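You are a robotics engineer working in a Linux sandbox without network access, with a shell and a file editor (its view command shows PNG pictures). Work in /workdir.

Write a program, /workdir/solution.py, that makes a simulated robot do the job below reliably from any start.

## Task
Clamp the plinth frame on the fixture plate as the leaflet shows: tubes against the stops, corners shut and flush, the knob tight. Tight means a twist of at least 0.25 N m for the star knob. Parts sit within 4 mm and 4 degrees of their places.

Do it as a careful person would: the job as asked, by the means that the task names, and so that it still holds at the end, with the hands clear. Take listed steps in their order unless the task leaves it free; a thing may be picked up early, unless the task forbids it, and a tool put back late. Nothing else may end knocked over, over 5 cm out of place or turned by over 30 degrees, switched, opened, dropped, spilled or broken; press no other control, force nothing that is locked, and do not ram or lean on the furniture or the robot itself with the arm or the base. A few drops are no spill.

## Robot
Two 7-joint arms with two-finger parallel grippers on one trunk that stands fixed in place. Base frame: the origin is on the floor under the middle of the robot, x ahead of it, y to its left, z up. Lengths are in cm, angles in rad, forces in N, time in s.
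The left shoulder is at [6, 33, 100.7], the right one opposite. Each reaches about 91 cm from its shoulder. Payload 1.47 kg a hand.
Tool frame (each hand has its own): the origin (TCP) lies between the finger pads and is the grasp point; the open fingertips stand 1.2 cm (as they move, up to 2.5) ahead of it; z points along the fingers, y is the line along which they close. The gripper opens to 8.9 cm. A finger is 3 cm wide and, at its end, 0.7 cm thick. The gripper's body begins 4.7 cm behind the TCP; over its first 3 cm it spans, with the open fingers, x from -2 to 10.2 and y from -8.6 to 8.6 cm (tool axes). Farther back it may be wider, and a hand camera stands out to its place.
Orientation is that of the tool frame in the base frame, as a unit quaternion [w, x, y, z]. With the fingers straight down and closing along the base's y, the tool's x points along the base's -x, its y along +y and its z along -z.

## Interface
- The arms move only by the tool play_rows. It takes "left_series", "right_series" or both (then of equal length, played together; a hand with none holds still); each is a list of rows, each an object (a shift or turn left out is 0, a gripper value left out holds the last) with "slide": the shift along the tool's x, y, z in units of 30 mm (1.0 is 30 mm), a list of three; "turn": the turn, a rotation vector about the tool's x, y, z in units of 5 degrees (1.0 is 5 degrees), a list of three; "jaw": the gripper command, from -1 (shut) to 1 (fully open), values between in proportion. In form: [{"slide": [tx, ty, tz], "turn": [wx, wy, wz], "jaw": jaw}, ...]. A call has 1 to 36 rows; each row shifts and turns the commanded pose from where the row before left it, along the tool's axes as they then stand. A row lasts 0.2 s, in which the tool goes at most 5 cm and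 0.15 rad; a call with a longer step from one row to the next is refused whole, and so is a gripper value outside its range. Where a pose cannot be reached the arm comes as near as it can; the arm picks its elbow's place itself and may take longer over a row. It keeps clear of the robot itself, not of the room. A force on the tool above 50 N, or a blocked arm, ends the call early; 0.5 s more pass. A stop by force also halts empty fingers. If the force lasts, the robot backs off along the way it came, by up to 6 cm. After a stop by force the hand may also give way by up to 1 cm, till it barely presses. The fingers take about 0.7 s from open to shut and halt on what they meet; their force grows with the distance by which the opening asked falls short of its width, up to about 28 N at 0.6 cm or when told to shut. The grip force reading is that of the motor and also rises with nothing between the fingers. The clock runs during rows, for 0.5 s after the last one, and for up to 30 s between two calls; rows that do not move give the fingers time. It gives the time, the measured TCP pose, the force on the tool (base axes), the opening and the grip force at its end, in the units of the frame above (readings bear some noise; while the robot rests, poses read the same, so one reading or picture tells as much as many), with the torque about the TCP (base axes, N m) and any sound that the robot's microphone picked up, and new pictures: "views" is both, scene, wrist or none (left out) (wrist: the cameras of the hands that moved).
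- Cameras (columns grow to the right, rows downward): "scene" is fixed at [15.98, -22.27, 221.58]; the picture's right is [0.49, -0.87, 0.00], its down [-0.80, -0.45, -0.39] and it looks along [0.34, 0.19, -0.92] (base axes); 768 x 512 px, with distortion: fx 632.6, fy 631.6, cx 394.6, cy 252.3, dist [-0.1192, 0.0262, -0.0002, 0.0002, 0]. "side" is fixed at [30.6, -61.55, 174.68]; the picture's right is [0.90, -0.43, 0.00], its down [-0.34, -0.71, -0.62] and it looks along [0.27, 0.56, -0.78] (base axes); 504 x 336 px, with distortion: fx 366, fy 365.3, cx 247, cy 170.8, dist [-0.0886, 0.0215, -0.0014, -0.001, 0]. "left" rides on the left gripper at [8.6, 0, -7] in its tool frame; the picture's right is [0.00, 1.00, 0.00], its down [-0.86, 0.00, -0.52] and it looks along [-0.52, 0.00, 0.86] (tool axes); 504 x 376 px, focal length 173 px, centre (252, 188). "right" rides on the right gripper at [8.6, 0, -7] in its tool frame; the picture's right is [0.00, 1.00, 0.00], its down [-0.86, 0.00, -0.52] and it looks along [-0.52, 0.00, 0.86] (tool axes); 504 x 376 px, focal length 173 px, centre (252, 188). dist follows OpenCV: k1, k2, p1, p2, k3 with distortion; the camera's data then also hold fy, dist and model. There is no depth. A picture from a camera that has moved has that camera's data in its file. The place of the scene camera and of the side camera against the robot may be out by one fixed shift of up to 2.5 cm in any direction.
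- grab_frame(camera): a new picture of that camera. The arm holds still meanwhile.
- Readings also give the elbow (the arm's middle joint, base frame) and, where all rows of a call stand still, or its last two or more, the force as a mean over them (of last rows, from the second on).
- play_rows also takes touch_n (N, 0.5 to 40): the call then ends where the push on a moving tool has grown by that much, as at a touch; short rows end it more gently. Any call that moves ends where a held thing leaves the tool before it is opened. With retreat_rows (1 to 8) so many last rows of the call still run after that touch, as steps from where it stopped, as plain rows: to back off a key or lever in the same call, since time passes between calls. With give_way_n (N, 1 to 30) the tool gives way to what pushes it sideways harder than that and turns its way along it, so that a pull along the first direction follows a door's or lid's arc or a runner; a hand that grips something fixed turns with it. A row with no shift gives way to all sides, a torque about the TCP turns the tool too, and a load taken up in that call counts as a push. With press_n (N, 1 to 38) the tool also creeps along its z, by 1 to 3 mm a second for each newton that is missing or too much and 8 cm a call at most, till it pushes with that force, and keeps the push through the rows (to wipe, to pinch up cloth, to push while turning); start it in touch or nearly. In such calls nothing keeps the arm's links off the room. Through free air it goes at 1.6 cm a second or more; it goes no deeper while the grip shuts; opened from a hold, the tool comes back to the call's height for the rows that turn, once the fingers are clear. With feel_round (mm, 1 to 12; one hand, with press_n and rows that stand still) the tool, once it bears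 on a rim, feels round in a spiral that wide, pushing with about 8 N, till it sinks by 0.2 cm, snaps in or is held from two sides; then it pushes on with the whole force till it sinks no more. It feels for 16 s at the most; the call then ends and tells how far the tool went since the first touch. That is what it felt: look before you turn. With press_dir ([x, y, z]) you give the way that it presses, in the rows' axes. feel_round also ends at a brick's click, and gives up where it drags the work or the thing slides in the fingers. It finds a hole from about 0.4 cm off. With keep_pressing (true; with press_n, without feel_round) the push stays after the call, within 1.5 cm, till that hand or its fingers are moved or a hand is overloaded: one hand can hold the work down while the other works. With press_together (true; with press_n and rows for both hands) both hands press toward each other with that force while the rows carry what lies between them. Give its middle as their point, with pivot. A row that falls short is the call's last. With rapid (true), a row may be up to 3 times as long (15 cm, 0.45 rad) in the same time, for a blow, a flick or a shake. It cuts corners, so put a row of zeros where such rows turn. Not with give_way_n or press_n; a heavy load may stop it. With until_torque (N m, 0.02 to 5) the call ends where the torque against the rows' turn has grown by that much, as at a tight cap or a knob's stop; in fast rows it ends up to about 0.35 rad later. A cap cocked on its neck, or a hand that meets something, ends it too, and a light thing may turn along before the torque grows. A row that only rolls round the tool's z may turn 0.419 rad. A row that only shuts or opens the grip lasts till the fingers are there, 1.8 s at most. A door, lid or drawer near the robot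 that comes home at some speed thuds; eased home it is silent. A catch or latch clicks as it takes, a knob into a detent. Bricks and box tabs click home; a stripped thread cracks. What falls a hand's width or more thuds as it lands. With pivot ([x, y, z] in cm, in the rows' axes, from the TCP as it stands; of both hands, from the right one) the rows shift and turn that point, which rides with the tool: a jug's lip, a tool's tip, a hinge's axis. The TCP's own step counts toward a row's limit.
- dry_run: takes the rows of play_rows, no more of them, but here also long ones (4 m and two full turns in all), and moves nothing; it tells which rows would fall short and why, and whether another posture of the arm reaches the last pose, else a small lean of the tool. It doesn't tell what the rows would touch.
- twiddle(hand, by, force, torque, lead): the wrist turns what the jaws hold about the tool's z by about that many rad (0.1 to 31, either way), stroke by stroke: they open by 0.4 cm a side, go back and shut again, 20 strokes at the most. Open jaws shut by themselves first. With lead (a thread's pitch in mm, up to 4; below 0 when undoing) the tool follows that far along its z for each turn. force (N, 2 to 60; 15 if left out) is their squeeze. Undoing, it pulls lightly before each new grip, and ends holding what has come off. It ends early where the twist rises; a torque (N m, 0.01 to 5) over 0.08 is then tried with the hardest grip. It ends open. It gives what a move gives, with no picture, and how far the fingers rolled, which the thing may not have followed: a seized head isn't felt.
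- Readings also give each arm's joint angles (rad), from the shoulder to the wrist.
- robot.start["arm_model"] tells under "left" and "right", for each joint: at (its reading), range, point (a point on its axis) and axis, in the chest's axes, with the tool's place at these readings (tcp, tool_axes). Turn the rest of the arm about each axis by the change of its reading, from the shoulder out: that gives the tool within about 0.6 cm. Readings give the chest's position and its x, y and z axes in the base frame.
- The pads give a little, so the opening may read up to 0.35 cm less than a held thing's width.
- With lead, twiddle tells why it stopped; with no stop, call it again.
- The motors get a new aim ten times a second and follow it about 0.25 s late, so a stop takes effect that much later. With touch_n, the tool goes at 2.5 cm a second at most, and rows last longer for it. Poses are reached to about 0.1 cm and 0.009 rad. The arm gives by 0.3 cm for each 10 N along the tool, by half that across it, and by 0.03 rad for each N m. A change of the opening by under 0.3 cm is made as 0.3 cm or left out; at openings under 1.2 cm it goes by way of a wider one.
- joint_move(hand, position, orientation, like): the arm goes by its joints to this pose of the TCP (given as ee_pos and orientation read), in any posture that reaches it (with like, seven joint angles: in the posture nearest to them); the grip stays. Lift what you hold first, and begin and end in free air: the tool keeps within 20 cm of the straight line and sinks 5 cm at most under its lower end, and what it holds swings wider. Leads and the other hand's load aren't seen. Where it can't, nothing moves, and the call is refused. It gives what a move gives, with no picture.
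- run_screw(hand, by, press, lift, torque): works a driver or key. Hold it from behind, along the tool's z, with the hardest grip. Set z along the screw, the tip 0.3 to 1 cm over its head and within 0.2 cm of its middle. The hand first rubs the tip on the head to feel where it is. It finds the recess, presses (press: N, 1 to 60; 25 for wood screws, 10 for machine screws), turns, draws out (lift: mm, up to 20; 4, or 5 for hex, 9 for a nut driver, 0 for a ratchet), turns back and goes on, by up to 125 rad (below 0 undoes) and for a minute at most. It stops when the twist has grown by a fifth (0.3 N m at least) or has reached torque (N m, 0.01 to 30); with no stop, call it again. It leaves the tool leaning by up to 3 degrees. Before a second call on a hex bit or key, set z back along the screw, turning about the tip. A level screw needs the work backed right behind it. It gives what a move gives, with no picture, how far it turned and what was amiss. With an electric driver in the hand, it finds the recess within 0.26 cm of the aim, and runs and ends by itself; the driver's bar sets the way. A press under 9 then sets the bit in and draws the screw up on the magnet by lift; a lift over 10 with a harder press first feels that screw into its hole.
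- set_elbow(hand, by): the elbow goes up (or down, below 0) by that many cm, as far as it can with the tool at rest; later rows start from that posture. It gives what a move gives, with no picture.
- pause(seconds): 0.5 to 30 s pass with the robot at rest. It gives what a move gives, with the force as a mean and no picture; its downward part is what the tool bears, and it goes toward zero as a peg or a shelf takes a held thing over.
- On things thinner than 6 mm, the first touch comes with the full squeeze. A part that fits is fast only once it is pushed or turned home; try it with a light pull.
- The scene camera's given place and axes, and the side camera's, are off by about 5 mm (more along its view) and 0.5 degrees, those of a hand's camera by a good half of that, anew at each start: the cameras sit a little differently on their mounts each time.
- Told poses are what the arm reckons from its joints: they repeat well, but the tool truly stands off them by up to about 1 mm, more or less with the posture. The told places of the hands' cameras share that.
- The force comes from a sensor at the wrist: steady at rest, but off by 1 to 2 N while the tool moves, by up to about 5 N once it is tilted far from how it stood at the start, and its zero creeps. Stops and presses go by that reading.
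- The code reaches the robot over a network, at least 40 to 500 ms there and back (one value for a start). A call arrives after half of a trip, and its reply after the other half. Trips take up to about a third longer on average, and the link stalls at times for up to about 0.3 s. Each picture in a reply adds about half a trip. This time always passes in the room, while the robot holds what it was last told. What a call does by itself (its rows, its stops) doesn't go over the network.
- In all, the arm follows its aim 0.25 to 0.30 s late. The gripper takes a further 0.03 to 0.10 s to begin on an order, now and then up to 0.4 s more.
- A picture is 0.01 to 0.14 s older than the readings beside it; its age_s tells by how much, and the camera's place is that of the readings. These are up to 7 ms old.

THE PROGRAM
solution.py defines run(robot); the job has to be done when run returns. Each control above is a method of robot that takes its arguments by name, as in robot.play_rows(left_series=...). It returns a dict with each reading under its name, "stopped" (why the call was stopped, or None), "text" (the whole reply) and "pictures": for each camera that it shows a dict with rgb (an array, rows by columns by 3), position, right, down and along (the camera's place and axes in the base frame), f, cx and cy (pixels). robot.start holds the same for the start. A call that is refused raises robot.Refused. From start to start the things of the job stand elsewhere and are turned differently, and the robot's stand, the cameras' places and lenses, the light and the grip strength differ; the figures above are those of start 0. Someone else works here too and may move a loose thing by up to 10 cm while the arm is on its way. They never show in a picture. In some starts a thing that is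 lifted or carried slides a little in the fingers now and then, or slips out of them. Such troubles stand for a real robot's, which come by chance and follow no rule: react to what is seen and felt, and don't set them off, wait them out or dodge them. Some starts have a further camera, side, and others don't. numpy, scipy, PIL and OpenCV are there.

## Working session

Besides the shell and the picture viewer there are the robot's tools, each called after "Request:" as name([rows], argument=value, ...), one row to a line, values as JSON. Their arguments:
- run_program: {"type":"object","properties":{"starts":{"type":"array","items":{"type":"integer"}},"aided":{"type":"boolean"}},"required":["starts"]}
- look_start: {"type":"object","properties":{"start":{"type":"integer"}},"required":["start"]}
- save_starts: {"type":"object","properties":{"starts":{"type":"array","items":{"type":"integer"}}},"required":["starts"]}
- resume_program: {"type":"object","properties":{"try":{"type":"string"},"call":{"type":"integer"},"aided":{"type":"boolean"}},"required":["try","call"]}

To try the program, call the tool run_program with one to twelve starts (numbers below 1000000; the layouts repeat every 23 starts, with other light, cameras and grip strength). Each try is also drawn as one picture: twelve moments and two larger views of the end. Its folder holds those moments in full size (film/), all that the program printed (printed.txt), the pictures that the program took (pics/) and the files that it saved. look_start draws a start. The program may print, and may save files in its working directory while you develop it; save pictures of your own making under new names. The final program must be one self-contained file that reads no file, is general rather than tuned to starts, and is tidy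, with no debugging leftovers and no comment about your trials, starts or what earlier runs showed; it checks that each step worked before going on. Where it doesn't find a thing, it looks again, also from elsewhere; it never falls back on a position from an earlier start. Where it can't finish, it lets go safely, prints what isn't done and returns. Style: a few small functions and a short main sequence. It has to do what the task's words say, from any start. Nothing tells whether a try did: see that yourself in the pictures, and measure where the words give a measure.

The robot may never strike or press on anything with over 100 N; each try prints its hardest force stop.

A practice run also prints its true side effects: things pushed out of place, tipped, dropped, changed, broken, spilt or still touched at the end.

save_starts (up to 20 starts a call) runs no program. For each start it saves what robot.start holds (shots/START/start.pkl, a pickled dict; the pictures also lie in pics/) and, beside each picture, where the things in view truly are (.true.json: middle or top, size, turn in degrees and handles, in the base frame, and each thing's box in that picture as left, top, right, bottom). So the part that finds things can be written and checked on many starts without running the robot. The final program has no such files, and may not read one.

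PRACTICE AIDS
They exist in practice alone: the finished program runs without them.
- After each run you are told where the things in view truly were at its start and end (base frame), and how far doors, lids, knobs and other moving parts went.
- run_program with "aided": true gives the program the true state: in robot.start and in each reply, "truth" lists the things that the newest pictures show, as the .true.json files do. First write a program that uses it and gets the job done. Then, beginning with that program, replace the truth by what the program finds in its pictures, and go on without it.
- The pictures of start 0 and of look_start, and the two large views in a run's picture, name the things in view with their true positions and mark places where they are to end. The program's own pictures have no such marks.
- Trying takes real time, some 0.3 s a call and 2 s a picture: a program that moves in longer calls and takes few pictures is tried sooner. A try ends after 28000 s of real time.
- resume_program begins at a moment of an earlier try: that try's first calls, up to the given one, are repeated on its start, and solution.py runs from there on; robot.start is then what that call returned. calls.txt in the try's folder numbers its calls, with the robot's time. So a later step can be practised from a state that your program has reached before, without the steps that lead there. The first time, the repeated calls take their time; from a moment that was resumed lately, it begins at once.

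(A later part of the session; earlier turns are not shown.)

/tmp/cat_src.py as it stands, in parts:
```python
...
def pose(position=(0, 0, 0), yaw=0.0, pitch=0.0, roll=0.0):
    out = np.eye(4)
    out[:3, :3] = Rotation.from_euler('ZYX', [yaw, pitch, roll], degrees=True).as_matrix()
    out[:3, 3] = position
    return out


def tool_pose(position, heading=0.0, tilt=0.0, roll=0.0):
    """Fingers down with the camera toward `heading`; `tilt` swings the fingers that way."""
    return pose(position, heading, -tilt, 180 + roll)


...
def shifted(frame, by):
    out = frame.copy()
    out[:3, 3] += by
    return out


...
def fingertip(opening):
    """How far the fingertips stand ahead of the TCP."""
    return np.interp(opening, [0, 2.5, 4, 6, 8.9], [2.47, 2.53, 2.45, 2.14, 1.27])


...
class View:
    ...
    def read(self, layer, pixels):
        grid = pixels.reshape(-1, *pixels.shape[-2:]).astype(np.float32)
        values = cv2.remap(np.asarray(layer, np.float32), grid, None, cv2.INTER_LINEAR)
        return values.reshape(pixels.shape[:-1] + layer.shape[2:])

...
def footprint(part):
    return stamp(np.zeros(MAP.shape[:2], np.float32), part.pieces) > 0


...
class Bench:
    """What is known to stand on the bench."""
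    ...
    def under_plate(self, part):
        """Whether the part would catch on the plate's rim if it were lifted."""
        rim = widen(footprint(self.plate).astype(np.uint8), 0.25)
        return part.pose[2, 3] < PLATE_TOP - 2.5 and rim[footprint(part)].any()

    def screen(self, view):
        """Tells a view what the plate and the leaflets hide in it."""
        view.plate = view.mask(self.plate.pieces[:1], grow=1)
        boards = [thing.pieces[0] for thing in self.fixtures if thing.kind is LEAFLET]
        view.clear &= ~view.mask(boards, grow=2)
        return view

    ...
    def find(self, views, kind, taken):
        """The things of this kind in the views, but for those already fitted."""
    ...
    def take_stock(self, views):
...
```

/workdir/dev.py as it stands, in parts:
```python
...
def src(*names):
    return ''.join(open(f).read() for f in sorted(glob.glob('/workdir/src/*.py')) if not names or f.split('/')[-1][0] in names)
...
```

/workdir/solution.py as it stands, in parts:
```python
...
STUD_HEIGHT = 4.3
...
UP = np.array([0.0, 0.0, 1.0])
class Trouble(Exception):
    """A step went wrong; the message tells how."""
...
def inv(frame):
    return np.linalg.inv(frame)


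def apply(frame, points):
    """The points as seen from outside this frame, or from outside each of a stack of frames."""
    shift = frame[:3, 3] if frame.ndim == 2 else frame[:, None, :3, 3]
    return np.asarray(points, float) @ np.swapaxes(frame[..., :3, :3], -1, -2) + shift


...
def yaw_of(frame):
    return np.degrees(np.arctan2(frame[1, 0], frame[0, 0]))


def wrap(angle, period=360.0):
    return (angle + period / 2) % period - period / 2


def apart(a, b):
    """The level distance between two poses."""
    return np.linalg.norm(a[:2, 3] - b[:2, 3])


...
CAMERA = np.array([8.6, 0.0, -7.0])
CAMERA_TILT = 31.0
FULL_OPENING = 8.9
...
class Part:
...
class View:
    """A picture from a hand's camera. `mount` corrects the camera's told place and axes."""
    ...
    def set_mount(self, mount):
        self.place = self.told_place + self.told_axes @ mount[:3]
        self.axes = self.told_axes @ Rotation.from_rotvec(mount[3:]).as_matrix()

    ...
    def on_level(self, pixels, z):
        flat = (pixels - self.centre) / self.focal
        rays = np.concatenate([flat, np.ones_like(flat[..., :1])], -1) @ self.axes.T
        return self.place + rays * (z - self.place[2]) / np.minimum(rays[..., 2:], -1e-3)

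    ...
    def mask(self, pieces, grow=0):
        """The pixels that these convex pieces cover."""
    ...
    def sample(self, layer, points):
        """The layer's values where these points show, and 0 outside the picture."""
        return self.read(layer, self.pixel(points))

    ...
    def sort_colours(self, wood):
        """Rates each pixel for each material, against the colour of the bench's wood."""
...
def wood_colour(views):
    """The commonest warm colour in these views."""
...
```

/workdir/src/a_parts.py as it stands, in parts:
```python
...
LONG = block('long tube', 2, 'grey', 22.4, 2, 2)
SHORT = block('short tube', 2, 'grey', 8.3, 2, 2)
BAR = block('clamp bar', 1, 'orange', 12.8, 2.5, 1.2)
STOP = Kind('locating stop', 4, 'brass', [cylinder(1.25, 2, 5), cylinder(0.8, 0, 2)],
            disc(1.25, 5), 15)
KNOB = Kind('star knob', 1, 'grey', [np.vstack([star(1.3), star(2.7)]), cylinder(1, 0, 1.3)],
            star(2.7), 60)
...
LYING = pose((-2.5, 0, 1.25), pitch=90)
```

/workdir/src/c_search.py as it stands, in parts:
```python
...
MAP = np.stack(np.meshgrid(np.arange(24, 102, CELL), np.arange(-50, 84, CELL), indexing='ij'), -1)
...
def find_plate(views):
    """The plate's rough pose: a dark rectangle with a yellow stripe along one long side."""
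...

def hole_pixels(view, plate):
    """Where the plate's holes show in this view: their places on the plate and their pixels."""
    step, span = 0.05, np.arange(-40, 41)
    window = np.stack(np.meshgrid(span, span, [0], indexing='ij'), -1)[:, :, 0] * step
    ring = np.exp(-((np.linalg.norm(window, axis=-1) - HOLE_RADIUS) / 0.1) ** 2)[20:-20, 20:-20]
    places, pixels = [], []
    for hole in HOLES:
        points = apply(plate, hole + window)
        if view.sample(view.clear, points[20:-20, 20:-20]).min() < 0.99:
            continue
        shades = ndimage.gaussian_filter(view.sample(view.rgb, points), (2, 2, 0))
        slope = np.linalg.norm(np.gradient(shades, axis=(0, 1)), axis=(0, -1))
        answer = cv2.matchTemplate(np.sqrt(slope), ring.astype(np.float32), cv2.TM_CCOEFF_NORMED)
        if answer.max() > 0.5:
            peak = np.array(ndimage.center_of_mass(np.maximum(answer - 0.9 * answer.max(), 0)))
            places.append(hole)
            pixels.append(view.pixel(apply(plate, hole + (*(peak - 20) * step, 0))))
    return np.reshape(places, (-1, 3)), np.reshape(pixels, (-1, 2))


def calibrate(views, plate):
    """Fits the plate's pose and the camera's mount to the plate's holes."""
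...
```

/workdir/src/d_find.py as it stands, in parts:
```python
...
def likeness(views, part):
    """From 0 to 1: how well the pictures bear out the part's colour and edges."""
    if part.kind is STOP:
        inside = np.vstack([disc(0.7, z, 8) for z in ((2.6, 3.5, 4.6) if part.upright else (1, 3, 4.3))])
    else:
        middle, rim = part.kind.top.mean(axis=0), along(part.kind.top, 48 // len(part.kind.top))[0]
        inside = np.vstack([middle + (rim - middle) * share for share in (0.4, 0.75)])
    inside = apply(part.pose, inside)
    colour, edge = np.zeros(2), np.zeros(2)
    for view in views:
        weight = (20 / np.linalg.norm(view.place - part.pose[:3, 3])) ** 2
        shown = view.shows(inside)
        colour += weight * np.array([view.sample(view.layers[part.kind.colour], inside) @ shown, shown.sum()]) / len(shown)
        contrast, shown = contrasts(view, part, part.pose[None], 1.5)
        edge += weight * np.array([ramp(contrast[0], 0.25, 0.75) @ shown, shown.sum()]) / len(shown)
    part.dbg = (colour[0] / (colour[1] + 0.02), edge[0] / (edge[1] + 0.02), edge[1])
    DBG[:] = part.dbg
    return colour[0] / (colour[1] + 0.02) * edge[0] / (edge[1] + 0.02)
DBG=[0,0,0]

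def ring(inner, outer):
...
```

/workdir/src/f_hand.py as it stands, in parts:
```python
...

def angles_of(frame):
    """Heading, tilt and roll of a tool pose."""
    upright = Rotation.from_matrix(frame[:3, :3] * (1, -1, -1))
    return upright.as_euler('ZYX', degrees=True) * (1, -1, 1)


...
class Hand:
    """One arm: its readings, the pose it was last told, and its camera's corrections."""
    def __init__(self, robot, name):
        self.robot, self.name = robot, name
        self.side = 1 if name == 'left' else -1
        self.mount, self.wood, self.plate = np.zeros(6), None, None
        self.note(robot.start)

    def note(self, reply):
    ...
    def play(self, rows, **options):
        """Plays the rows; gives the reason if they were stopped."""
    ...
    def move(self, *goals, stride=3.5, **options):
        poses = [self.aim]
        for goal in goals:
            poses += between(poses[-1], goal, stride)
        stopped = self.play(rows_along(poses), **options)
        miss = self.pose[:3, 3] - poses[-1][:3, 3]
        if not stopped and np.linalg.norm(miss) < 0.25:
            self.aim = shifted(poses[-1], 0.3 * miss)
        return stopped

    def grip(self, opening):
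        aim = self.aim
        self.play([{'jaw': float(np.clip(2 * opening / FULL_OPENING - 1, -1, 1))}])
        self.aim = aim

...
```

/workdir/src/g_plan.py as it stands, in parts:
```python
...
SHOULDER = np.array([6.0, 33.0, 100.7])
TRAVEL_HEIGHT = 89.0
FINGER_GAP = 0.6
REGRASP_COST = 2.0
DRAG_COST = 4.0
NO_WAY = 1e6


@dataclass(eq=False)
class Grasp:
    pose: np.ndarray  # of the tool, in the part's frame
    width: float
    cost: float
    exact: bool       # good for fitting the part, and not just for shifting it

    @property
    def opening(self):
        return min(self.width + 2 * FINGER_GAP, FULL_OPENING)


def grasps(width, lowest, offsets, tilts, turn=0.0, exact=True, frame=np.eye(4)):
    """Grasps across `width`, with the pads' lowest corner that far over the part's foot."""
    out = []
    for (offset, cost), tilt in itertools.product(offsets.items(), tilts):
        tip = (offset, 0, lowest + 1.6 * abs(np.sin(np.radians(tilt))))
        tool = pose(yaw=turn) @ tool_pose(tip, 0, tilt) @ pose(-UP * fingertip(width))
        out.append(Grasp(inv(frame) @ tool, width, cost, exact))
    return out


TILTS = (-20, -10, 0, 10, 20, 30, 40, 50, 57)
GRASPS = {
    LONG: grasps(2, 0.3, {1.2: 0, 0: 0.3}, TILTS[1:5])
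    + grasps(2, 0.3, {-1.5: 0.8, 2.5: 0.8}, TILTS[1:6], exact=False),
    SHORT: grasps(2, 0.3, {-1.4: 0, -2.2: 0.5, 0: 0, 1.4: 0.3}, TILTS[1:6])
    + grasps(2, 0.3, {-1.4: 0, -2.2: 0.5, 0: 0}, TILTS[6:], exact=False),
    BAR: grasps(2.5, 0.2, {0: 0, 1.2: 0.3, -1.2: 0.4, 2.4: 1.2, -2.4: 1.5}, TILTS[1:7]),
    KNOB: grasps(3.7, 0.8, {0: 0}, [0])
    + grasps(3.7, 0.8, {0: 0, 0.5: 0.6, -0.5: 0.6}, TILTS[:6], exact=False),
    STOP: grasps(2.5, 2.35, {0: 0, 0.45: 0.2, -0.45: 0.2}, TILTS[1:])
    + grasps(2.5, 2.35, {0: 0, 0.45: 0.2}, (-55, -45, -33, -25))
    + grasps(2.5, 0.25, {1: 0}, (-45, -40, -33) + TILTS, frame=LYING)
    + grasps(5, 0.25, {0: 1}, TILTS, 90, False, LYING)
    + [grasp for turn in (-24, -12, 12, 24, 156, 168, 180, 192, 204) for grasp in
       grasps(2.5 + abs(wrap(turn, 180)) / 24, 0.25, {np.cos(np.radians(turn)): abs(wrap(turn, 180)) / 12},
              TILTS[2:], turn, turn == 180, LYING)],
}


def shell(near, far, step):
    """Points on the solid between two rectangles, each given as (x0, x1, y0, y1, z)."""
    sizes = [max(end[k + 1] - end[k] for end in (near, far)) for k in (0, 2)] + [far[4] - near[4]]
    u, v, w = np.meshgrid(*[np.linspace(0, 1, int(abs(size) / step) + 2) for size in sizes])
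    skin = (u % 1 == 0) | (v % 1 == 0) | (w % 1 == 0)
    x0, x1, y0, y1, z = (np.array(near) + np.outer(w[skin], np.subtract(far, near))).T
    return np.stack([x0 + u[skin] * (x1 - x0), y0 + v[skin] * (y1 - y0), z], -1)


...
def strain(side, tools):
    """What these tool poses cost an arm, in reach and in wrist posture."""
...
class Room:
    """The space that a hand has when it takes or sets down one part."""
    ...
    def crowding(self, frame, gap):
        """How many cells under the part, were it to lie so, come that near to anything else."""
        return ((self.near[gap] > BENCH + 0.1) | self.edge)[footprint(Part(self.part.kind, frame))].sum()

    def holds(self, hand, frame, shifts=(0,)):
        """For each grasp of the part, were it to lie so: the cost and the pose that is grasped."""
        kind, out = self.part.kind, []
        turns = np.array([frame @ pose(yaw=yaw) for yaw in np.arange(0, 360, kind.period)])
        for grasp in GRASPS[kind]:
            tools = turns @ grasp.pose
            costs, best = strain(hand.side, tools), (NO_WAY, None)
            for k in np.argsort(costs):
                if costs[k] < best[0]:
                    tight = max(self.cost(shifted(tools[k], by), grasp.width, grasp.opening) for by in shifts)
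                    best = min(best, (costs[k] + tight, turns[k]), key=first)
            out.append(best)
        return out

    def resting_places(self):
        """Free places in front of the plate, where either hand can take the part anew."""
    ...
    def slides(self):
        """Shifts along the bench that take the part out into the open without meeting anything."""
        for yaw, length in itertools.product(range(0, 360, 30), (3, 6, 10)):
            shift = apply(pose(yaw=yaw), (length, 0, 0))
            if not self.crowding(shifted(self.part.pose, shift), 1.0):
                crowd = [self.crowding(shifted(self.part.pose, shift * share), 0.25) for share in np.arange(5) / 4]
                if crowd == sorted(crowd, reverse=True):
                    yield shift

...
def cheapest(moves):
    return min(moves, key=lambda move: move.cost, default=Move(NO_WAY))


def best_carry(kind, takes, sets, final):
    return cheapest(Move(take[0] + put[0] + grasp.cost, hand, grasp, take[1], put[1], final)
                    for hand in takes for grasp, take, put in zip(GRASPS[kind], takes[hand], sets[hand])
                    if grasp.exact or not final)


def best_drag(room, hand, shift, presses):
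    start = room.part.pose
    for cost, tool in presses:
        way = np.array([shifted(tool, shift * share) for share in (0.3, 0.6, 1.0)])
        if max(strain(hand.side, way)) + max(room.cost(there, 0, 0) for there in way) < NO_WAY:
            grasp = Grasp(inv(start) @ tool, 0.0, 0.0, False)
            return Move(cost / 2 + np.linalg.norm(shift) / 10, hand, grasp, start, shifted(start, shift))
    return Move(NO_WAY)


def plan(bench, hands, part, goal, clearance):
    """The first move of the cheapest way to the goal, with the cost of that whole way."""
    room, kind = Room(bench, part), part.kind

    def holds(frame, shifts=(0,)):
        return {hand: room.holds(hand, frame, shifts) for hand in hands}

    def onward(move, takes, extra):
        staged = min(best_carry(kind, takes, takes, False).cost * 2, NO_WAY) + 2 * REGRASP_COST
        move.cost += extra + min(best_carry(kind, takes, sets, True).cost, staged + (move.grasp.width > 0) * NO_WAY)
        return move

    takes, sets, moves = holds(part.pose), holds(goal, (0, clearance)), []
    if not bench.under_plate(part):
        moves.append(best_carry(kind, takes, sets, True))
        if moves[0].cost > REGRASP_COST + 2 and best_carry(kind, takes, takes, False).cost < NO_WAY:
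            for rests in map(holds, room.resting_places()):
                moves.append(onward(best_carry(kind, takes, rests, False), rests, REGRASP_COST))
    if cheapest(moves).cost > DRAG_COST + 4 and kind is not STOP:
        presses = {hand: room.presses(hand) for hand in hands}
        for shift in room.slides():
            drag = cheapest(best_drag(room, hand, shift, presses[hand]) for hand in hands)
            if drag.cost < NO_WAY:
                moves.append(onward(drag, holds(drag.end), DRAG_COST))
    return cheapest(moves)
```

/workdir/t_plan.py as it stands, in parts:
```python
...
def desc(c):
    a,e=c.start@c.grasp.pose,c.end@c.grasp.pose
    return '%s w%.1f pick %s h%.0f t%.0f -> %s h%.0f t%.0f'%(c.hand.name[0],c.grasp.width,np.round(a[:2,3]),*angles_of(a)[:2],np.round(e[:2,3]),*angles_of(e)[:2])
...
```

View /workdir/v/l.png

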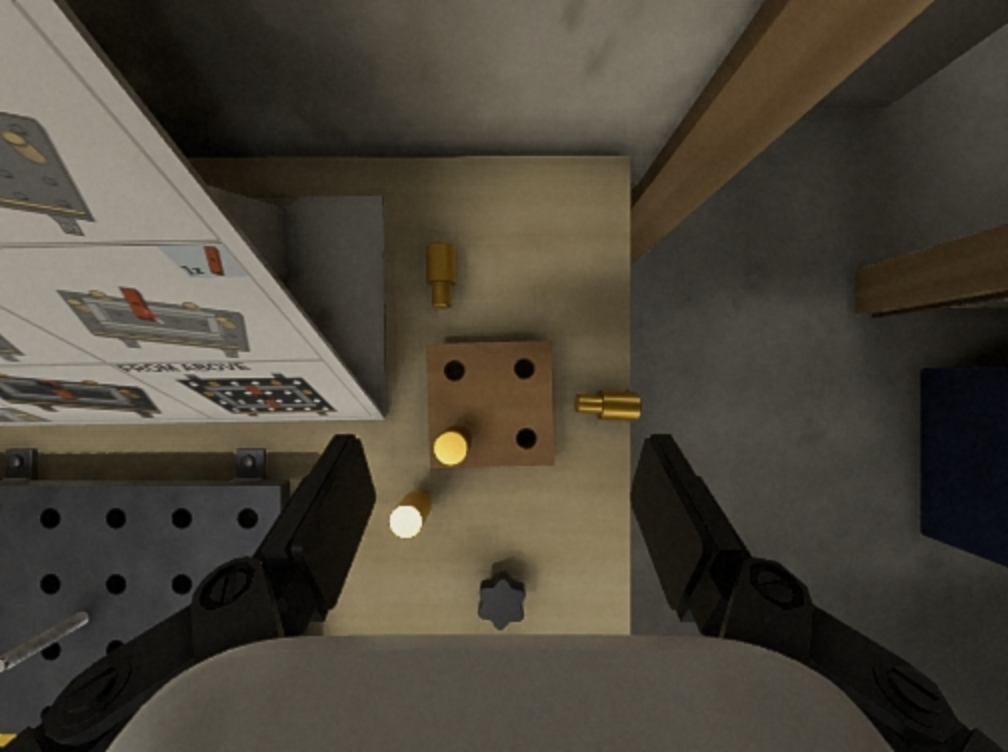

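```bash
cd /workdir; python3 - <<'EOF'
s=open('src/g_plan.py').read()
a=s.index('@dataclass(eq=False)\nclass Grasp'); b=s.index('def shell(')
s=s[:a]+'''@dataclass(eq=False)
class Grasp:
    pose: np.ndarray  # of the tool in the part's frame, as the fingers come down
    held: np.ndarray  # the same, once they have shut and turned the part straight
    width: float
    cost: float
    exact: bool       # good for fitting the part, and not just for shifting it

    @property
    def opening(self):
        return min(self.width + 2 * FINGER_GAP, FULL_OPENING)


def grasps(width, lowest, offsets, tilts, exact=True, turn=0, skews=(0,), frame=np.eye(4)):
    """Grasps across `width`, with the pads' lowest corner that far over the part's foot."""
    out = []
    for (offset, cost), tilt, skew in itertools.product(offsets.items(), tilts, skews):
        tip = (offset, 0, lowest + 1.6 * abs(np.sin(np.radians(tilt))))
        tool, held = [inv(frame) @ tool_pose(tip, heading, tilt) @ pose(-UP * fingertip(width))
                      for heading in (turn + skew, turn)]
        span = width / np.cos(np.radians(skew)) + 3 * abs(np.tan(np.radians(skew)))
        out.append(Grasp(tool, held, span, cost + abs(skew) / 15, exact))
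    return out


TILTS = (-20, -10, 0, 10, 20, 30, 40, 50, 57)
GRASPS = {
    LONG: grasps(2, 0.3, {1.2: 0, 0: 0.3}, TILTS[1:5])
    + grasps(2, 0.3, {-1.5: 0.8, 2.5: 0.8}, TILTS[1:6], False),
    SHORT: grasps(2, 0.3, {-1.4: 0, -2.2: 0.5, 0: 0, 1.4: 0.3}, TILTS[1:6])
    + grasps(2, 0.3, {-1.4: 0, 0: 0}, TILTS[5:], False, skews=(-40, -20, 0, 20, 40)),
    BAR: grasps(2.5, 0.2, {0: 0, 1.2: 0.3, -1.2: 0.4, 2.4: 1.2, -2.4: 1.5}, TILTS[1:7])
    + grasps(2.5, 0.2, {0: 0, -2.8: 1, 2.8: 1}, TILTS[5:], False, skews=(-45, -25, 25, 45)),
    KNOB: grasps(3.7, 0.8, {0: 0}, [0])
    + grasps(3.7, 0.8, {0: 0, 0.5: 0.6, -0.5: 0.6}, TILTS[:6], False),
    STOP: grasps(2.5, 2.35, {0: 0, 0.45: 0.2, -0.45: 0.2}, TILTS[1:])
    + grasps(2.5, 0.25, {1: 0}, (-45, -40, -33), frame=LYING)
    + grasps(2.5, 0.25, {1: 0}, (33, 40, 45), turn=180, frame=LYING)
    + grasps(5, 0.25, {0: 1}, TILTS, False, 90, frame=LYING)
    + [grasp for turn in (0, 180) for grasp in
       grasps(2.5, 0.25, {1: 0}, TILTS[2:], False, turn, range(-36, 37, 12), LYING)],
}


'''+s[b:]
s=s.replace('''    def holds(self, hand, frame, shifts=(0,)):
        """For each grasp of the part, were it to lie so: the cost and the pose that is grasped."""
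        kind, out = self.part.kind, []
        turns = np.array([frame @ pose(yaw=yaw) for yaw in np.arange(0, 360, kind.period)])
        for grasp in GRASPS[kind]:
            tools = turns @ grasp.pose
            costs, best = strain(hand.side, tools), (NO_WAY, None)
            for k in np.argsort(costs):
                if costs[k] < best[0]:
                    tight = max(self.cost(shifted(tools[k], by), grasp.width, grasp.opening) for by in shifts)
                    best = min(best, (costs[k] + tight, turns[k]), key=first)
            out.append(best)
        return out
''','''    def holds(self, hand, frame, clearance=None):
        """For each grasp: what it costs to take the part that lies so, and the pose that is grasped.

        With a clearance, the same for setting it down, which begins that far off.
        """
        kind, out = self.part.kind, []
        turns = np.array([frame @ pose(yaw=yaw) for yaw in np.arange(0, 360, kind.period)])
        for grasp in GRASPS[kind]:
            tools = turns @ (grasp.pose if clearance is None else grasp.held)
            costs, best = strain(hand.side, tools), (NO_WAY, None)
            for k in np.argsort(costs):
                if costs[k] < best[0]:
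                    tight = self.cost(tools[k], grasp.width, grasp.opening)
                    if np.any(clearance):
                        tight = max(tight, self.cost(shifted(tools[k], clearance), grasp.width, grasp.opening))
                    if tight < NO_WAY and clearance is None and not np.allclose(grasp.pose, grasp.held):
                        tight += self.crowding(tools[k] @ inv(grasp.held), 0.25) / 4
                    best = min(best, (costs[k] + tight, turns[k]), key=first)
            out.append(best)
        return out
''')
s=s.replace('(3, 6, 10))','(3, 6, 10, 15))')
s=s.replace("Grasp(inv(start) @ tool, 0.0, 0.0, False)","Grasp(inv(start) @ tool, inv(start) @ tool, 0.0, 0.0, False)")
a=s.index('def plan(')
s=s[:a]+'''def plan(bench, hands, part, goal, clearance):
    """The first move of the cheapest way to the goal, with the cost of that whole way."""
    room, kind = Room(bench, part), part.kind

    def holds(frame, clearance=None):
        return {hand: room.holds(hand, frame, clearance) for hand in hands}

    takes, sets, moves = holds(part.pose), holds(goal, clearance), []
    if not bench.under_plate(part):
        moves.append(best_carry(kind, takes, sets, True))
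        if moves[0].cost > REGRASP_COST + 2 and best_carry(kind, takes, takes, False).cost < NO_WAY:
            for spot in room.resting_places():
                moves.append(best_carry(kind, takes, holds(spot, 0), False))
                moves[-1].cost += REGRASP_COST + best_carry(kind, holds(spot), sets, True).cost
    if cheapest(moves).cost > DRAG_COST + 4 and kind is not STOP:
        presses = {hand: room.presses(hand) for hand in hands}
        for shift in room.slides():
            drag = cheapest(best_drag(room, hand, shift, presses[hand]) for hand in hands)
            if drag.cost < NO_WAY:
                takes = holds(drag.end)
                staged = best_carry(kind, takes, takes, False).cost + 2 * REGRASP_COST
                drag.cost += DRAG_COST + min(best_carry(kind, takes, sets, True).cost, staged)
                moves.append(drag)
    return cheapest(moves)
'''
open('src/g_plan.py','w').write(s)
s=open('t_plan.py').read()
s=s.replace("c.end@c.grasp.pose","c.end@c.grasp.held")
open('t_plan.py','w').write(s)
EOF
export OMP_NUM_THREADS=1 OPENBLAS_NUM_THREADS=1
(python3 t_plan.py $(seq 0 11) > v/o1.txt 2>&1 &  python3 t_plan.py $(seq 12 22) > v/o2.txt 2>&1; wait); cat v/o1.txt v/o2.txt | grep -E 'stop|NO WAY|STAGE|Error|line|^(14|22)'
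```

```text
2 locating stop lying 10.1 r w3.2 pick [ 82. -24.] h14 t20 -> [ 45. -10.] h90 t20 STAGE
2 locating stop lying 5.7 r w2.5 pick [45. -8.] h90 t-33 -> [62. -8.] h30 t57 
4 locating stop lying 6.6 r w2.5 pick [ 73. -32.] h-88 t-33 -> [62. -2.] h30 t57 
4 star knob  2.1 r w3.7 pick [ 61. -13.] h12 t-0 -> [45.  3.] h60 t-0 STAGE
8 short tube  6.3 l w3.2 pick [84. 38.] h-36 t30 -> [44. 30.] h0 t30 STAGE
9 locating stop  6.5 r w2.5 pick [ 89. -21.] h45 t50 -> [62. -8.] h30 t50 
10 locating stop lying 8.9 r w5.0 pick [ 76. -34.] h-0 t10 -> [46. -2.] h-0 t-5 STAGE
10 locating stop lying 5.6 l w2.5 pick [45. -5.] h-90 t-33 -> [62. -6.] h-30 t57 
10 short tube  3.4 l w2.0 pick [78. 40.] h-4 t10 -> [46. 30.] h-0 t10 STAGE
11 locating stop lying 11.7 r w5.0 pick [74. -8.] h151 t-10 -> [45. -2.] h-0 t5 STAGE
11 locating stop lying 5.6 l w2.5 pick [45. -5.] h-90 t-33 -> [62. -6.] h-30 t57 
13 locating stop lying 11.1 r w5.0 pick [ 77. -34.] h-3 t12 -> [46. -2.] h-0 t-3 STAGE
13 locating stop lying 5.6 l w2.5 pick [45. -5.] h-90 t-33 -> [62. 19.] h-15 t57 
13 locating stop lying 17.5 r w5.3 pick [ 88. -22.] h37 t40 -> [45. -3.] h90 t40 STAGE
13 locating stop lying 5.6 r w2.5 pick [45.  1.] h90 t-33 -> [62. -8.] h30 t57 
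13 short tube  4.2 l w2.0 pick [78. 34.] h55 t10 -> [46. 30.] h-0 t10 STAGE
14 locating stop lying 10.6 r w2.5 pick [ 81. -27.] h13 t30 -> [45. -2.] h90 t30 STAGE
14 locating stop lying 5.6 r w2.5 pick [45.  1.] h90 t-33 -> [62. -7.] h30 t57 
14 clamp bar  8.4 r w6.5 pick [ 84. -26.] h54 t30 -> [ 44. -18.] h0 t30 STAGE
14 clamp bar  0.3 l w2.5 pick [ 45. -18.] h0 t-0 -> [61.  6.] h-0 t-0 
14 time 10.7
19 short tube  3.4 l w2.0 pick [77. 40.] h16 t10 -> [46.  5.] h-45 t10 STAGE
20 short tube  3.2 l w2.0 pick [77. 39.] h11 t10 -> [46. -3.] h-45 t10 STAGE
22 short tube  5.3 l w0.0 pick [71. 38.] h-45 t10 -> [71. 32.] h-45 t10 DRAG
22 short tube  0.6 l w2.0 pick [68. 34.] h-20 t-0 -> [59. 16.] h0 t-0 
22 short tube  8.3 l w0.0 pick [91. 36.] h0 t40 -> [76. 36.] h0 t40 DRAG
22 short tube  1.4 l w2.0 pick [76. 34.] h76 t10 -> [60. -4.] h0 t10 
22 clamp bar  5.4 r w0.0 pick [ 63. -12.] h45 t-0 -> [ 61. -15.] h45 t-0 DRAG
22 clamp bar  1.0 r w2.5 pick [ 61. -15.] h3 t10 -> [61.  6.] h0 t10 
22 time 4.3
```

```bash
cd /workdir; python3 - <<'EOF'
s=open('src/d_find.py').read()
s=s.replace("""    part.dbg = (colour[0] / (colour[1] + 0.02), edge[0] / (edge[1] + 0.02), edge[1])
    DBG[:] = part.dbg
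""","").replace("DBG=[0,0,0]\n","\n")
open('src/d_find.py','w').write(s)

s=open('src/c_search.py').read()
s=s.replace('''def hole_pixels(view, plate):
    """Where the plate's holes show in this view: their places on the plate and their pixels."""
''','''def hole_pixels(view, plate, parts=()):
    """Where the holes that no part hides show in this view: their places on the plate and their pixels."""
    clear = view.clear & ~view.mask([piece for part in parts for piece in part.pieces], grow=1)
''').replace("view.sample(view.clear, points[20:-20, 20:-20])","view.sample(clear, points[22:-22, 22:-22])")
s+='''

def register(view, plate, parts):
    """The plate's pose as this one view has it, which takes out the arm's own error."""
    places, pixels = hole_pixels(view, plate, parts)
    guess = np.r_[plate[:3, 3], yaw_of(plate)]

    def misfit(x):
        gaps = view.on_level(pixels, x[2]) - apply(pose(x[:3], x[3]), places)
        return np.r_[gaps.ravel(), (x - guess) * (0.1, 0.1, 0.3, 0.05)]

    x = least_squares(misfit, guess, loss='cauchy', f_scale=0.04).x if len(places) > 2 else guess
    return pose(x[:3], x[3])
'''
open('src/c_search.py','w').write(s)

s=open('src/f_hand.py').read()
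a=s.index('    def grip(')
s=s[:a]+'''    def go(self, *goals, **options):
        """A move that nothing should stop."""
        stopped = self.move(*goals, **options)
        if stopped or np.linalg.norm(self.pose[:3, 3] - goals[-1][:3, 3]) > 0.8:
            raise Trouble(f'the {self.name} hand did not get there: {stopped or "out of reach"}')

    def travel(self, goal):
        """Goes up, back from the leaflets, across, and down to the goal."""
        def over(frame, farthest=np.inf):
            x, _, z = frame[:3, 3]
            return shifted(frame, (min(farthest - x, 0), 0, max(TRAVEL_HEIGHT - z, 0)))

        self.go(over(self.aim), over(self.aim, TRAVEL_REACH), over(goal, TRAVEL_REACH), over(goal), goal)

    def touch(self, shift, stride=0.1, force=4):
        """Creeps by this shift or till it meets something; tells whether it did."""
        return bool(self.move(shifted(self.aim, shift), stride=stride, touch_n=force))

    def pressing(self, force):
        """The options of a call that presses straight down."""
        return {'press_n': force, 'press_dir': (-UP @ self.pose[:3, :3]).tolist()}

    def grip(self, opening):
        aim = self.aim
        self.play([{'jaw': float(np.clip(2 * opening / FULL_OPENING - 1, -1, 1))}])
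        self.aim = aim

    def rest(self):
        if apart(self.pose, self.home) > 1:
            self.travel(self.home)

    def unfold(self, goal):
        """Goes by the joints to a posture with every joint well inside its range."""
        turn = np.roll(Rotation.from_matrix(goal[:3, :3]).as_quat(), 1)
        self.note(self.robot.joint_move(hand=self.name, position=goal[:3, 3].tolist(),
                                        orientation=turn.tolist(), like=[0, 0.5, 0, 1.8, 0, 1, 0]))

    def look(self):
        picture = self.robot.grab_frame(camera=self.name)['pictures'][self.name]
        view = View(picture, self.pose, self.opening, self.mount)
        if self.wood is not None:
            view.sort_colours(self.wood)
        return view

    def look_from(self, place, heading=0.0, tilt=CAMERA_TILT):
        """A picture with the camera at this place; at the default tilt it looks straight down."""
        frame = tool_pose((0, 0, 0), heading, tilt)
        self.travel(shifted(frame, place - apply(frame, CAMERA)))
        return self.look()
'''
s=s.replace("""        self.mount, self.wood""","""        self.home = tool_pose((50, 42 * self.side, 97))
        self.mount, self.wood""")
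s=s.replace('''def angles_of(frame):''','''TRAVEL_HEIGHT = 89.0
TRAVEL_REACH = 66.0


def angles_of(frame):''')
s=s.replace('''        for goal in goals:
            poses += between''','''        for goal in goals:
            poses += between''')
open('src/f_hand.py','w').write(s)
s=open('src/g_plan.py').read()
s=s.replace("TRAVEL_HEIGHT = 89.0\n","")
open('src/g_plan.py','w').write(s)
EOF
cat > src/h_job.py <<'EOF'


# ---------------------------------------------------------------- the leaflet's steps

@dataclass(frozen=True, eq=False)
class Step:
    name: str
    kind: Kind
    place: np.ndarray   # in the plate's frame
    pushes: tuple = ()  # the ways in which a tube goes home against the stops and the other tubes

    @property
    def clearance(self):
        """How far off its place a tube is set down."""
        return -0.5 * np.reshape(self.pushes, (-1, 3)).sum(axis=0)


BACK, LEFT, RIGHT = (1, 0, 0), (0, 1, 0), (0, -1, 0)
STEPS = [
    Step('back right stop', STOP, pose((7.5, -7.5, -2))),
    Step('back left stop', STOP, pose((7.5, 7.5, -2))),
    Step('left stop', STOP, pose((2.5, 12.5, -2))),
    Step('right stop', STOP, pose((2.5, -12.5, -2))),
    Step('back tube', LONG, pose((5.25, 0, 0), 90), (BACK,)),
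    Step('left tube', SHORT, pose((0.1, 10.25, 0)), (LEFT, BACK)),
    Step('right tube', SHORT, pose((0.1, -10.25, 0)), (RIGHT, BACK)),
    Step('front tube', LONG, pose((-5.05, 0, 0), 90), (BACK,)),
    Step('clamp bar', BAR, pose((0, 0, 2))),
    Step('star knob', KNOB, pose((0, 0, 3.2))),
]
THREAD_START = 4.05
THREAD_PITCH_MM = 1.5
TIGHT = 0.4


# ---------------------------------------------------------------- looking round

def sweep(hand, askew=0):
    """Pictures of this hand's half of the bench."""
    stations = [(48, 30, 20), (64, 30, 31), (79, 32, 31), (62, 5, 31), (46, 10, 20)]
    hand.grip(FULL_OPENING)
    return [hand.look_from((x, 6 + hand.side * (y + askew / 6), 103), -hand.side * askew * (x < 70), tilt)
            for x, y, tilt in stations]


def get_bearings(hand):
    """Finds the plate, and corrects the hand's camera by it; gives the pictures taken."""
    for askew in (0, 25, -25):
        views = sweep(hand, askew)
        hand.wood = wood_colour(views)
        for view in views:
            view.sort_colours(hand.wood)
        plate = find_plate(views)
        if plate is None:
            continue
        close = [hand.look_from(apply(plate, (-1.5, 0, 19)), -85 * hand.side),
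                 hand.look_from(apply(plate, (4, 10 * hand.side, 20)), 40 * hand.side, 0)]
        hand.plate, hand.mount, misfit = calibrate(views[3:] + close, plate)
        if misfit < 0.05:
            for view in views:
                view.set_mount(hand.mount)
            hand.rest()
            return views
    raise Trouble('the fixture plate was not found')


def survey(bench, hands, askew):
    views = []
    for hand in hands:
        hand.rest()
    for hand in hands:
        views += sweep(hand, askew)
        hand.rest()
    bench.take_stock(views)


def find_again(bench, hand, part):
    """Looks where a part has come to lie after it was shifted."""
    x, y, _ = part.pose[:3, 3]
    hand.travel(shifted(hand.aim, (min(TRAVEL_REACH - hand.aim[0, 3], 0), 0, 12)))
    hand.grip(FULL_OPENING)
    views = [bench.screen(hand.look_from((min(x - 3, 76), y + aside, 100))) for aside in (-4, 4)]
    bench.loose.remove(part)
    taken = np.linalg.norm(MAP - (x, y), axis=-1) > 18
    for other in bench.loose:
        taken |= footprint(other)
    found = bench.find(views, part.kind, taken)
    if not found:
        raise Trouble(f'the {part.kind.name} is not where it was put')
    bench.loose.append(min(found, key=lambda other: apart(other.pose, part.pose)))


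def inspect(bench, hand, steps):
    """Looks down on the plate; gives each step's part as it lies there, in the plate's frame."""
    hand.travel(shifted(hand.aim, UP * max(TRAVEL_HEIGHT - hand.aim[2, 3], 0)))
    hand.grip(FULL_OPENING)
    view = hand.look_from(apply(hand.plate, (-7, 0, 23)))
    plate = register(view, hand.plate, [Part(step.kind, hand.plate @ step.place) for step in steps])
    seen = [refine([view], Part(step.kind, plate @ step.place), 0.4) for step in steps]
    return [Part(part.kind, inv(plate) @ part.pose, part.score) for part in seen]


# ---------------------------------------------------------------- handling a part

def approach(bench, move, part):
    """Brings the hand over the part and looks; gives the tool pose at which to take it."""
    hand, tool = move.hand, move.start @ move.grasp.pose
    hand.grip(move.grasp.opening if move.grasp.width else 0)
    hand.travel(shifted(tool, 4 * UP - 3 * tool[:3, 2]))
    seen = refine([bench.screen(hand.look())], part, 0.5)
    if seen.score < 0.4 or apart(seen.pose, part.pose) > 0.8:
        raise Trouble(f'the {part.kind.name} is no longer where it was')
    tool = seen.pose @ inv(part.pose) @ tool
    hand.go(shifted(tool, 4 * UP))
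    return tool


def take(bench, move, part):
    hand, tool = move.hand, approach(bench, move, part)
    if hand.move(tool, stride=0.5, touch_n=7):
        raise Trouble(f'the fingers met something on the way to the {part.kind.name}')
    hand.grip(0)
    if hand.opening < 1.2:
        raise Trouble(f'the fingers missed the {part.kind.name}')
    bench.loose.remove(part)
    hand.go(shifted(hand.aim, 3 * UP), stride=1)


def let_go(hand, width):
    hand.grip(width + 1.2)
    hand.go(shifted(hand.aim, 5 * UP), stride=1.5)


def drag(bench, move, part):
    hand, shift = move.hand, move.end[:3, 3] - move.start[:3, 3]
    hand.go(shifted(approach(bench, move, part), 0.8 * UP), stride=1.5)
    if not hand.touch(-1.4 * UP, 0.2, 3):
        raise Trouble(f'the fingers missed the {part.kind.name}')
    hand.play([{}] * 3, **hand.pressing(7))
    hand.move(shifted(hand.aim, shift), stride=0.7, **hand.pressing(7))
    hand.aim = hand.pose
    hand.go(shifted(hand.aim, 3 * UP), stride=1)
    part.pose = move.end
    find_again(bench, hand, part)


def set_aside(bench, move, part):
    hand, tool = move.hand, move.end @ move.grasp.held
    take(bench, move, part)
    hand.travel(shifted(tool, 1.5 * UP))
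    hand.touch(-2 * UP, 0.15)
    let_go(hand, hand.opening)
    bench.loose.append(Part(part.kind, move.end))
    find_again(bench, hand, bench.loose[-1])


def thread(hand, tool, depth):
    """Lowers a pin into its hole, or a hole over the stud, by this depth to the tool pose."""
    hand.go(shifted(tool, (depth + 0.5) * UP), stride=1.5)
    hand.touch(-(depth + 0.8) * UP, 0.2, 6)
    if hand.pose[2, 3] > tool[2, 3] + 0.2:
        hand.play([{}] * 3, feel_round=5, **hand.pressing(14))
    if hand.pose[2, 3] > tool[2, 3] + 0.5:
        raise Trouble('it did not go home')


def lay_tube(bench, hand, step, held, tool):
    ways = [hand.plate[:3, :3] @ push for push in step.pushes]
    hand.go(shifted(tool, hand.plate[:3, :3] @ step.clearance + 0.8 * UP), stride=1.5)
    hand.touch(-1.2 * UP)
    if hand.pose[2, 3] > tool[2, 3] + 0.4:
        raise Trouble('the tube came down on something')
    hand.go(shifted(hand.aim, 0.15 * UP))
    for way in ways:
        hand.touch(0.9 * way, 0.05)
    hand.touch(-0.3 * UP, 0.05)


def tighten(hand, tool):
    start = shifted(tool, (THREAD_START - 3.2) * UP)
    hand.go(shifted(start, 0.8 * UP), stride=1.5)
    hand.touch(-1.4 * UP, 0.1, 5)
    for _ in range(5):
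        stopped = hand.note(hand.robot.twiddle(hand=hand.name, by=15, force=15, torque=TIGHT, lead=THREAD_PITCH_MM))
        if stopped:
            break
    hand.go(shifted(hand.aim, 6 * UP))
    hand.unfold(hand.home)


def fit(bench, move, part, step):
    hand = move.hand
    take(bench, move, part)
    held = inv(move.end) @ bench.plate.pose @ step.place
    tool = hand.plate @ inv(bench.plate.pose) @ move.end @ move.grasp.held
    hand.travel(shifted(tool, hand.plate[:3, :3] @ step.clearance + 5 * UP))
    hand.look()
    if step.kind is KNOB:
        return tighten(hand, tool)
    if step.pushes:
        lay_tube(bench, hand, step, held, tool)
    else:
        thread(hand, tool, 2 if step.kind is STOP else STUD_HEIGHT - 2)
    let_go(hand, move.grasp.width)


def advance(bench, hands, step):
    """Makes one move toward doing this step."""
    goal = bench.plate.pose @ step.place
    options = [(plan(bench, hands, part, goal, step.clearance), part)
               for part in bench.loose if part.kind is step.kind]
    if not options:
        raise Trouble(f'no {step.kind.name} was found')
    move, part = min(options, key=lambda option: option[0].cost)
    if move.cost >= NO_WAY:
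        raise Trouble(f'no {step.kind.name} can be reached')
    for hand in hands:
        if hand is not move.hand:
            hand.rest()
    if not move.grasp.width:
        drag(bench, move, part)
    elif not move.final:
        set_aside(bench, move, part)
    else:
        fit(bench, move, part, step)
        inspect(bench, move.hand, STEPS[:len(bench.fitted) + 1])
        bench.fitted.append(Part(step.kind, goal))


def run(robot):
    hands = [Hand(robot, 'left'), Hand(robot, 'right')]
    for hand in hands:
        hand.unfold(hand.home)
    views = [view for hand in hands for view in get_bearings(hand)]
    bench = Bench(hands[0].plate)
    bench.take_stock(views)
    troubles = 0
    while len(bench.fitted) < len(STEPS) and troubles < 3:
        try:
            advance(bench, hands, STEPS[len(bench.fitted)])
        except Trouble as trouble:
            print('TROUBLE', trouble)
            troubles += 1
            if any(hand.reply[f'{hand.name}_finger_force'] > 10 and hand.opening > 1 for hand in hands):
                return
            survey(bench, hands, (0, 25, -25)[troubles % 3])
    for hand in hands:
        hand.rest()
EOF
cat > log.py <<'EOF'


# ================= development logging (not part of the program)
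import pickle,sys,time,traceback
np.set_printoptions(suppress=True,precision=2,linewidth=200)
_N=[0]; _T=[None]; _H={}
def _callers():
    out=[]; f=sys._getframe(2)
    while f and f.f_code.co_name!='run':
        n=f.f_code.co_name
        if not n.startswith(('_','<')) and n not in ('play','move','advance','note','look'): out.append(n)
        f=f.f_back
    return '.'.join(out[::-1])
_note=Hand.note
def _n(self,reply):
    r=_note(self,reply); _N[0]+=1
    c=_callers()
    if r or not any(k in c for k in ('sweep','look_from','rest')):
        print(f"  [{reply['time_s']:.0f}] {self.name[0]} {c} {self.pose[:3,3]} {angles_of(self.pose).round(1)} F{self.force.round(1)} w{self.opening}"+(' STOP '+r[:130].replace('the force on the tool changed by as much as was asked; the commanded pose now lies on the row','touch') if r else ''))
    return r
Hand.note=_n
def _look(self):
    rep=self.robot.grab_frame(camera=self.name); pic=rep['pictures'][self.name]; _T[0]=rep.get('truth')
    view=View(pic,self.pose,self.opening,self.mount)
    if self.wood is not None: view.sort_colours(self.wood)
    c=_callers(); _H['n']=_H.get('n',0)+1; n=f"{_H['n']:03d}_{self.name[0]}_{c.replace('.look_from','')}"
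    m=_H.get('move'); exp=None
    if m is not None and m.grasp is not None: exp=(_H['part'].kind.name,m.grasp.held,_H['part'].pose)
    pickle.dump(dict(pic=dict(pic,rgb=cv2.imencode('.png',pic['rgb'][...,::-1])[1]),truth=_T[0],tool=self.pose,opening=self.opening,mount=self.mount,wood=self.wood,plate=self.plate,exp=exp,fitted=_H.get('fitted')),open(n+'.pkl','wb'))
    if _T[0] and exp and self.reply[self.name+'_finger_force']>10 and self.opening>1:
        ts=[t for t in _T[0] if t['name']==exp[0]]
        if ts:
            t=min(ts,key=lambda t:np.linalg.norm(np.array(t['centre'])-self.pose[:3,3]))
            e=apply(self.pose@inv(exp[1]),UP*_H['part'].kind.height/2)
            print('  INHAND',n,exp[0],'off(tool axes)',(np.array(t['centre'])-e)@self.pose[:3,:3],'yaw',t['yaw'],'tilt',t['tilt'])
    return view
Hand.look=_look
def _truth(kind,frame):
    ts=[t for t in _T[0] or [] if t['name']==kind.name]
    if not ts: return ''
    c=apply(frame,UP*kind.height/2); t=min(ts,key=lambda t:np.linalg.norm(np.array(t['centre'])-c))
    yaw=wrap(yaw_of(frame)-t['yaw']-90*(kind is BAR),kind.period) if kind is not STOP else 0
    return f"err {c-t['centre']} {yaw:.1f} tilt {t['tilt']}"
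_refine=refine
def refine(views,part,*a,**k):
    r=_refine(views,part,*a,**k); c=sys._getframe(1).f_code.co_name
    if c in ('approach',): print(f'  SEEN {c} {part.kind.name} score {r.score:.2f} moved {apart(r.pose,part.pose):.2f}',_truth(part.kind,r.pose))
    return r
_inspect=inspect
def inspect(bench,hand,steps):
    r=_inspect(bench,hand,steps)
    for s,p in zip(steps,r):
        if s is steps[-1] or len(steps)>9: print(f'  INSPECT {s.name} score {p.score:.2f} off {(p.pose-s.place)[:2,3]} {wrap(yaw_of(p.pose)-yaw_of(s.place),180):.1f} |',_truth(s.kind,pose((61.5,round(hand.plate[1,3]),78))@p.pose))
    return r
def _wrap(name):
    f=globals()[name]
    def _g(bench,move,part,*a):
        _H['move']=move; _H['part']=part; _H['fitted']=len(bench.fitted)
        t=move.start@move.grasp.pose
        print(f'== {name} {part.kind.name} {a[0].name if a else ""} cost {move.cost:.1f} {move.hand.name} at {t[:3,3].round(1)} {angles_of(t).round()} w{move.grasp.width:.1f}')
        return f(bench,move,part,*a)
    globals()[name]=_g
for _k in ('drag','set_aside','fit'): _wrap(_k)
_stock=Bench.take_stock
def _ts(self,views):
    _stock(self,views); print('STOCK',' | '.join(f'{p.kind.name} {p.pose[:3,3].round(1)} {p.score:.2f}' for p in self.fixtures+self.loose))
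Bench.take_stock=_ts
_run=run
def run(robot):
    import contextlib
    with open('log.txt','w') as f, contextlib.redirect_stdout(f):
        try: _run(robot)
        except Exception: traceback.print_exc(file=f)
    L=open('log.txt').read().split('\n')
    print('\n'.join([l[:200] for l in L if l.startswith(('TROUBLE','Traceback','Not done','Done','Again')) or 'Error' in l][:14]))
EOF
cat > mk.py <<'EOF'
from dev import *
import sys
open('/workdir/solution.py','w').write(src()+('' if 'clean' in sys.argv else open('/workdir/log.py').read()))
EOF
python3 mk.py; python3 -c "import solution"
```

```text
(no output)
```

Request:
run_program(starts=[3,7], aided=true)

```text
start 3: the program ran to its end; ended at 188 s after 81 calls; force stops 0; side effects: jig stop is still touched; picture: runs/011_start3/film.png
truly, at the start (base frame, cm): locating stop middle [69.2, -20.7, 76.9], turned -90.0 degrees; locating stop middle [73.0, -12.6, 76.5], turned 92.0 degrees; locating stop middle [69.2, -26.3, 76.9], turned -90.0 degrees; locating stop middle [80.2, -21.8, 76.5], turned -83.0 degrees; long tube middle [49.8, 26.1, 75.0], turned -176.0 degrees; short tube middle [54.7, 40.5, 75.0], turned -58.0 degrees; short tube middle [78.4, 39.5, 75.0], turned 175.0 degrees; long tube middle [66.4, 31.2, 75.0], turned 0.0 degrees; clamp bar middle [48.8, -19.6, 74.6], turned -163.0 degrees; star knob middle [56.9, -19.2, 75.3], turned -127.0 degrees
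truly, at the end (base frame, cm): locating stop middle [69.0, -1.5, 78.5], turned -75.0 degrees; locating stop middle [69.0, 13.5, 78.5], turned 107.0 degrees; locating stop middle [64.0, 18.5, 79.4], turned -45.0 degrees; locating stop middle [80.2, -21.8, 76.5], turned -83.0 degrees; long tube middle [49.8, 26.1, 75.0], turned -176.0 degrees; short tube middle [54.7, 40.5, 75.0], turned -58.0 degrees; short tube middle [78.4, 39.5, 75.0], turned 175.0 degrees; long tube middle [66.4, 31.2, 75.0], turned 0.0 degrees; clamp bar middle [48.8, -19.6, 74.6], turned -163.0 degrees; star knob middle [56.9, -19.2, 75.3], turned -127.0 degrees; push cap middle [55.5, 47.5, 74.8], turned -90.0 degrees; ball handle middle [61.5, 47.0, 76.5], turned -90.0 degrees; leaflet middle [87.4, 6.0, 87.3], turned -90.0 degrees; bending lever middle [60.7, 53.5, 76.2], turned 0.0 degrees; angle stop middle [68.5, 46.0, 76.5], turned -90.0 degrees; short stop rack middle [71.0, 46.0, 75.0], turned -90.0 degrees
TROUBLE it did not go home

start 7: the program ran to its end; ended at 184 s after 92 calls; force stops 0; side effects: jig stop is still touched; picture: runs/011_start7/film.png
truly, at the start (base frame, cm): locating stop middle [66.0, -12.9, 76.9], turned -77.0 degrees; locating stop middle [71.5, -11.6, 76.9], turned -77.0 degrees; locating stop middle [67.9, -25.6, 76.5], turned -105.0 degrees; locating stop middle [91.0, -23.2, 76.5], turned 80.0 degrees; long tube middle [57.6, 25.7, 75.0], turned -7.0 degrees; short tube middle [48.5, 39.2, 75.0], turned 164.0 degrees; short tube middle [81.7, 38.5, 75.0], turned -142.0 degrees; long tube middle [67.2, 32.0, 75.0], turned 1.0 degrees; clamp bar middle [44.6, -13.2, 74.6], turned 42.0 degrees; star knob middle [55.1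, -20.4, 75.3], turned 126.0 degrees; square stop rack middle [69.4, -15.0, 75.2], turned -77.0 degrees
truly, at the end (base frame, cm): locating stop middle [69.0, -1.5, 78.5], turned -62.0 degrees; locating stop middle [67.2, 9.9, 86.1], turned -116.0 degrees; locating stop middle [73.1, -28.6, 75.3], turned -122.0 degrees; locating stop middle [91.0, -23.2, 76.5], turned 80.0 degrees; long tube middle [57.6, 25.7, 75.0], turned -7.0 degrees; short tube middle [48.5, 39.2, 75.0], turned 164.0 degrees; short tube middle [81.7, 38.5, 75.0], turned -142.0 degrees; long tube middle [67.2, 32.0, 75.0], turned 1.0 degrees; clamp bar middle [44.6, -13.2, 74.6], turned 42.0 degrees; star knob middle [55.1, -20.4, 75.3], turned 126.0 degrees; leaflet middle [87.6, 5.8, 87.3], turned -90.0 degrees; push cap middle [55.5, 47.5, 74.8], turned -90.0 degrees; ball handle middle [61.5, 47.0, 76.5], turned -90.0 degrees; bending lever middle [60.7, 53.5, 76.2], turned 0.0 degrees; angle stop middle [68.5, 46.0, 76.5], turned -90.0 degrees; square stop rack middle [69.4, -15.0, 75.2], turned -77.0 degrees
TROUBLE the right hand did not get there: stopped in row 4 (right hand): the held thing left the tool; the commanded pose is now the measured one
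TROUBLE the right hand did not get there: out of reach
```

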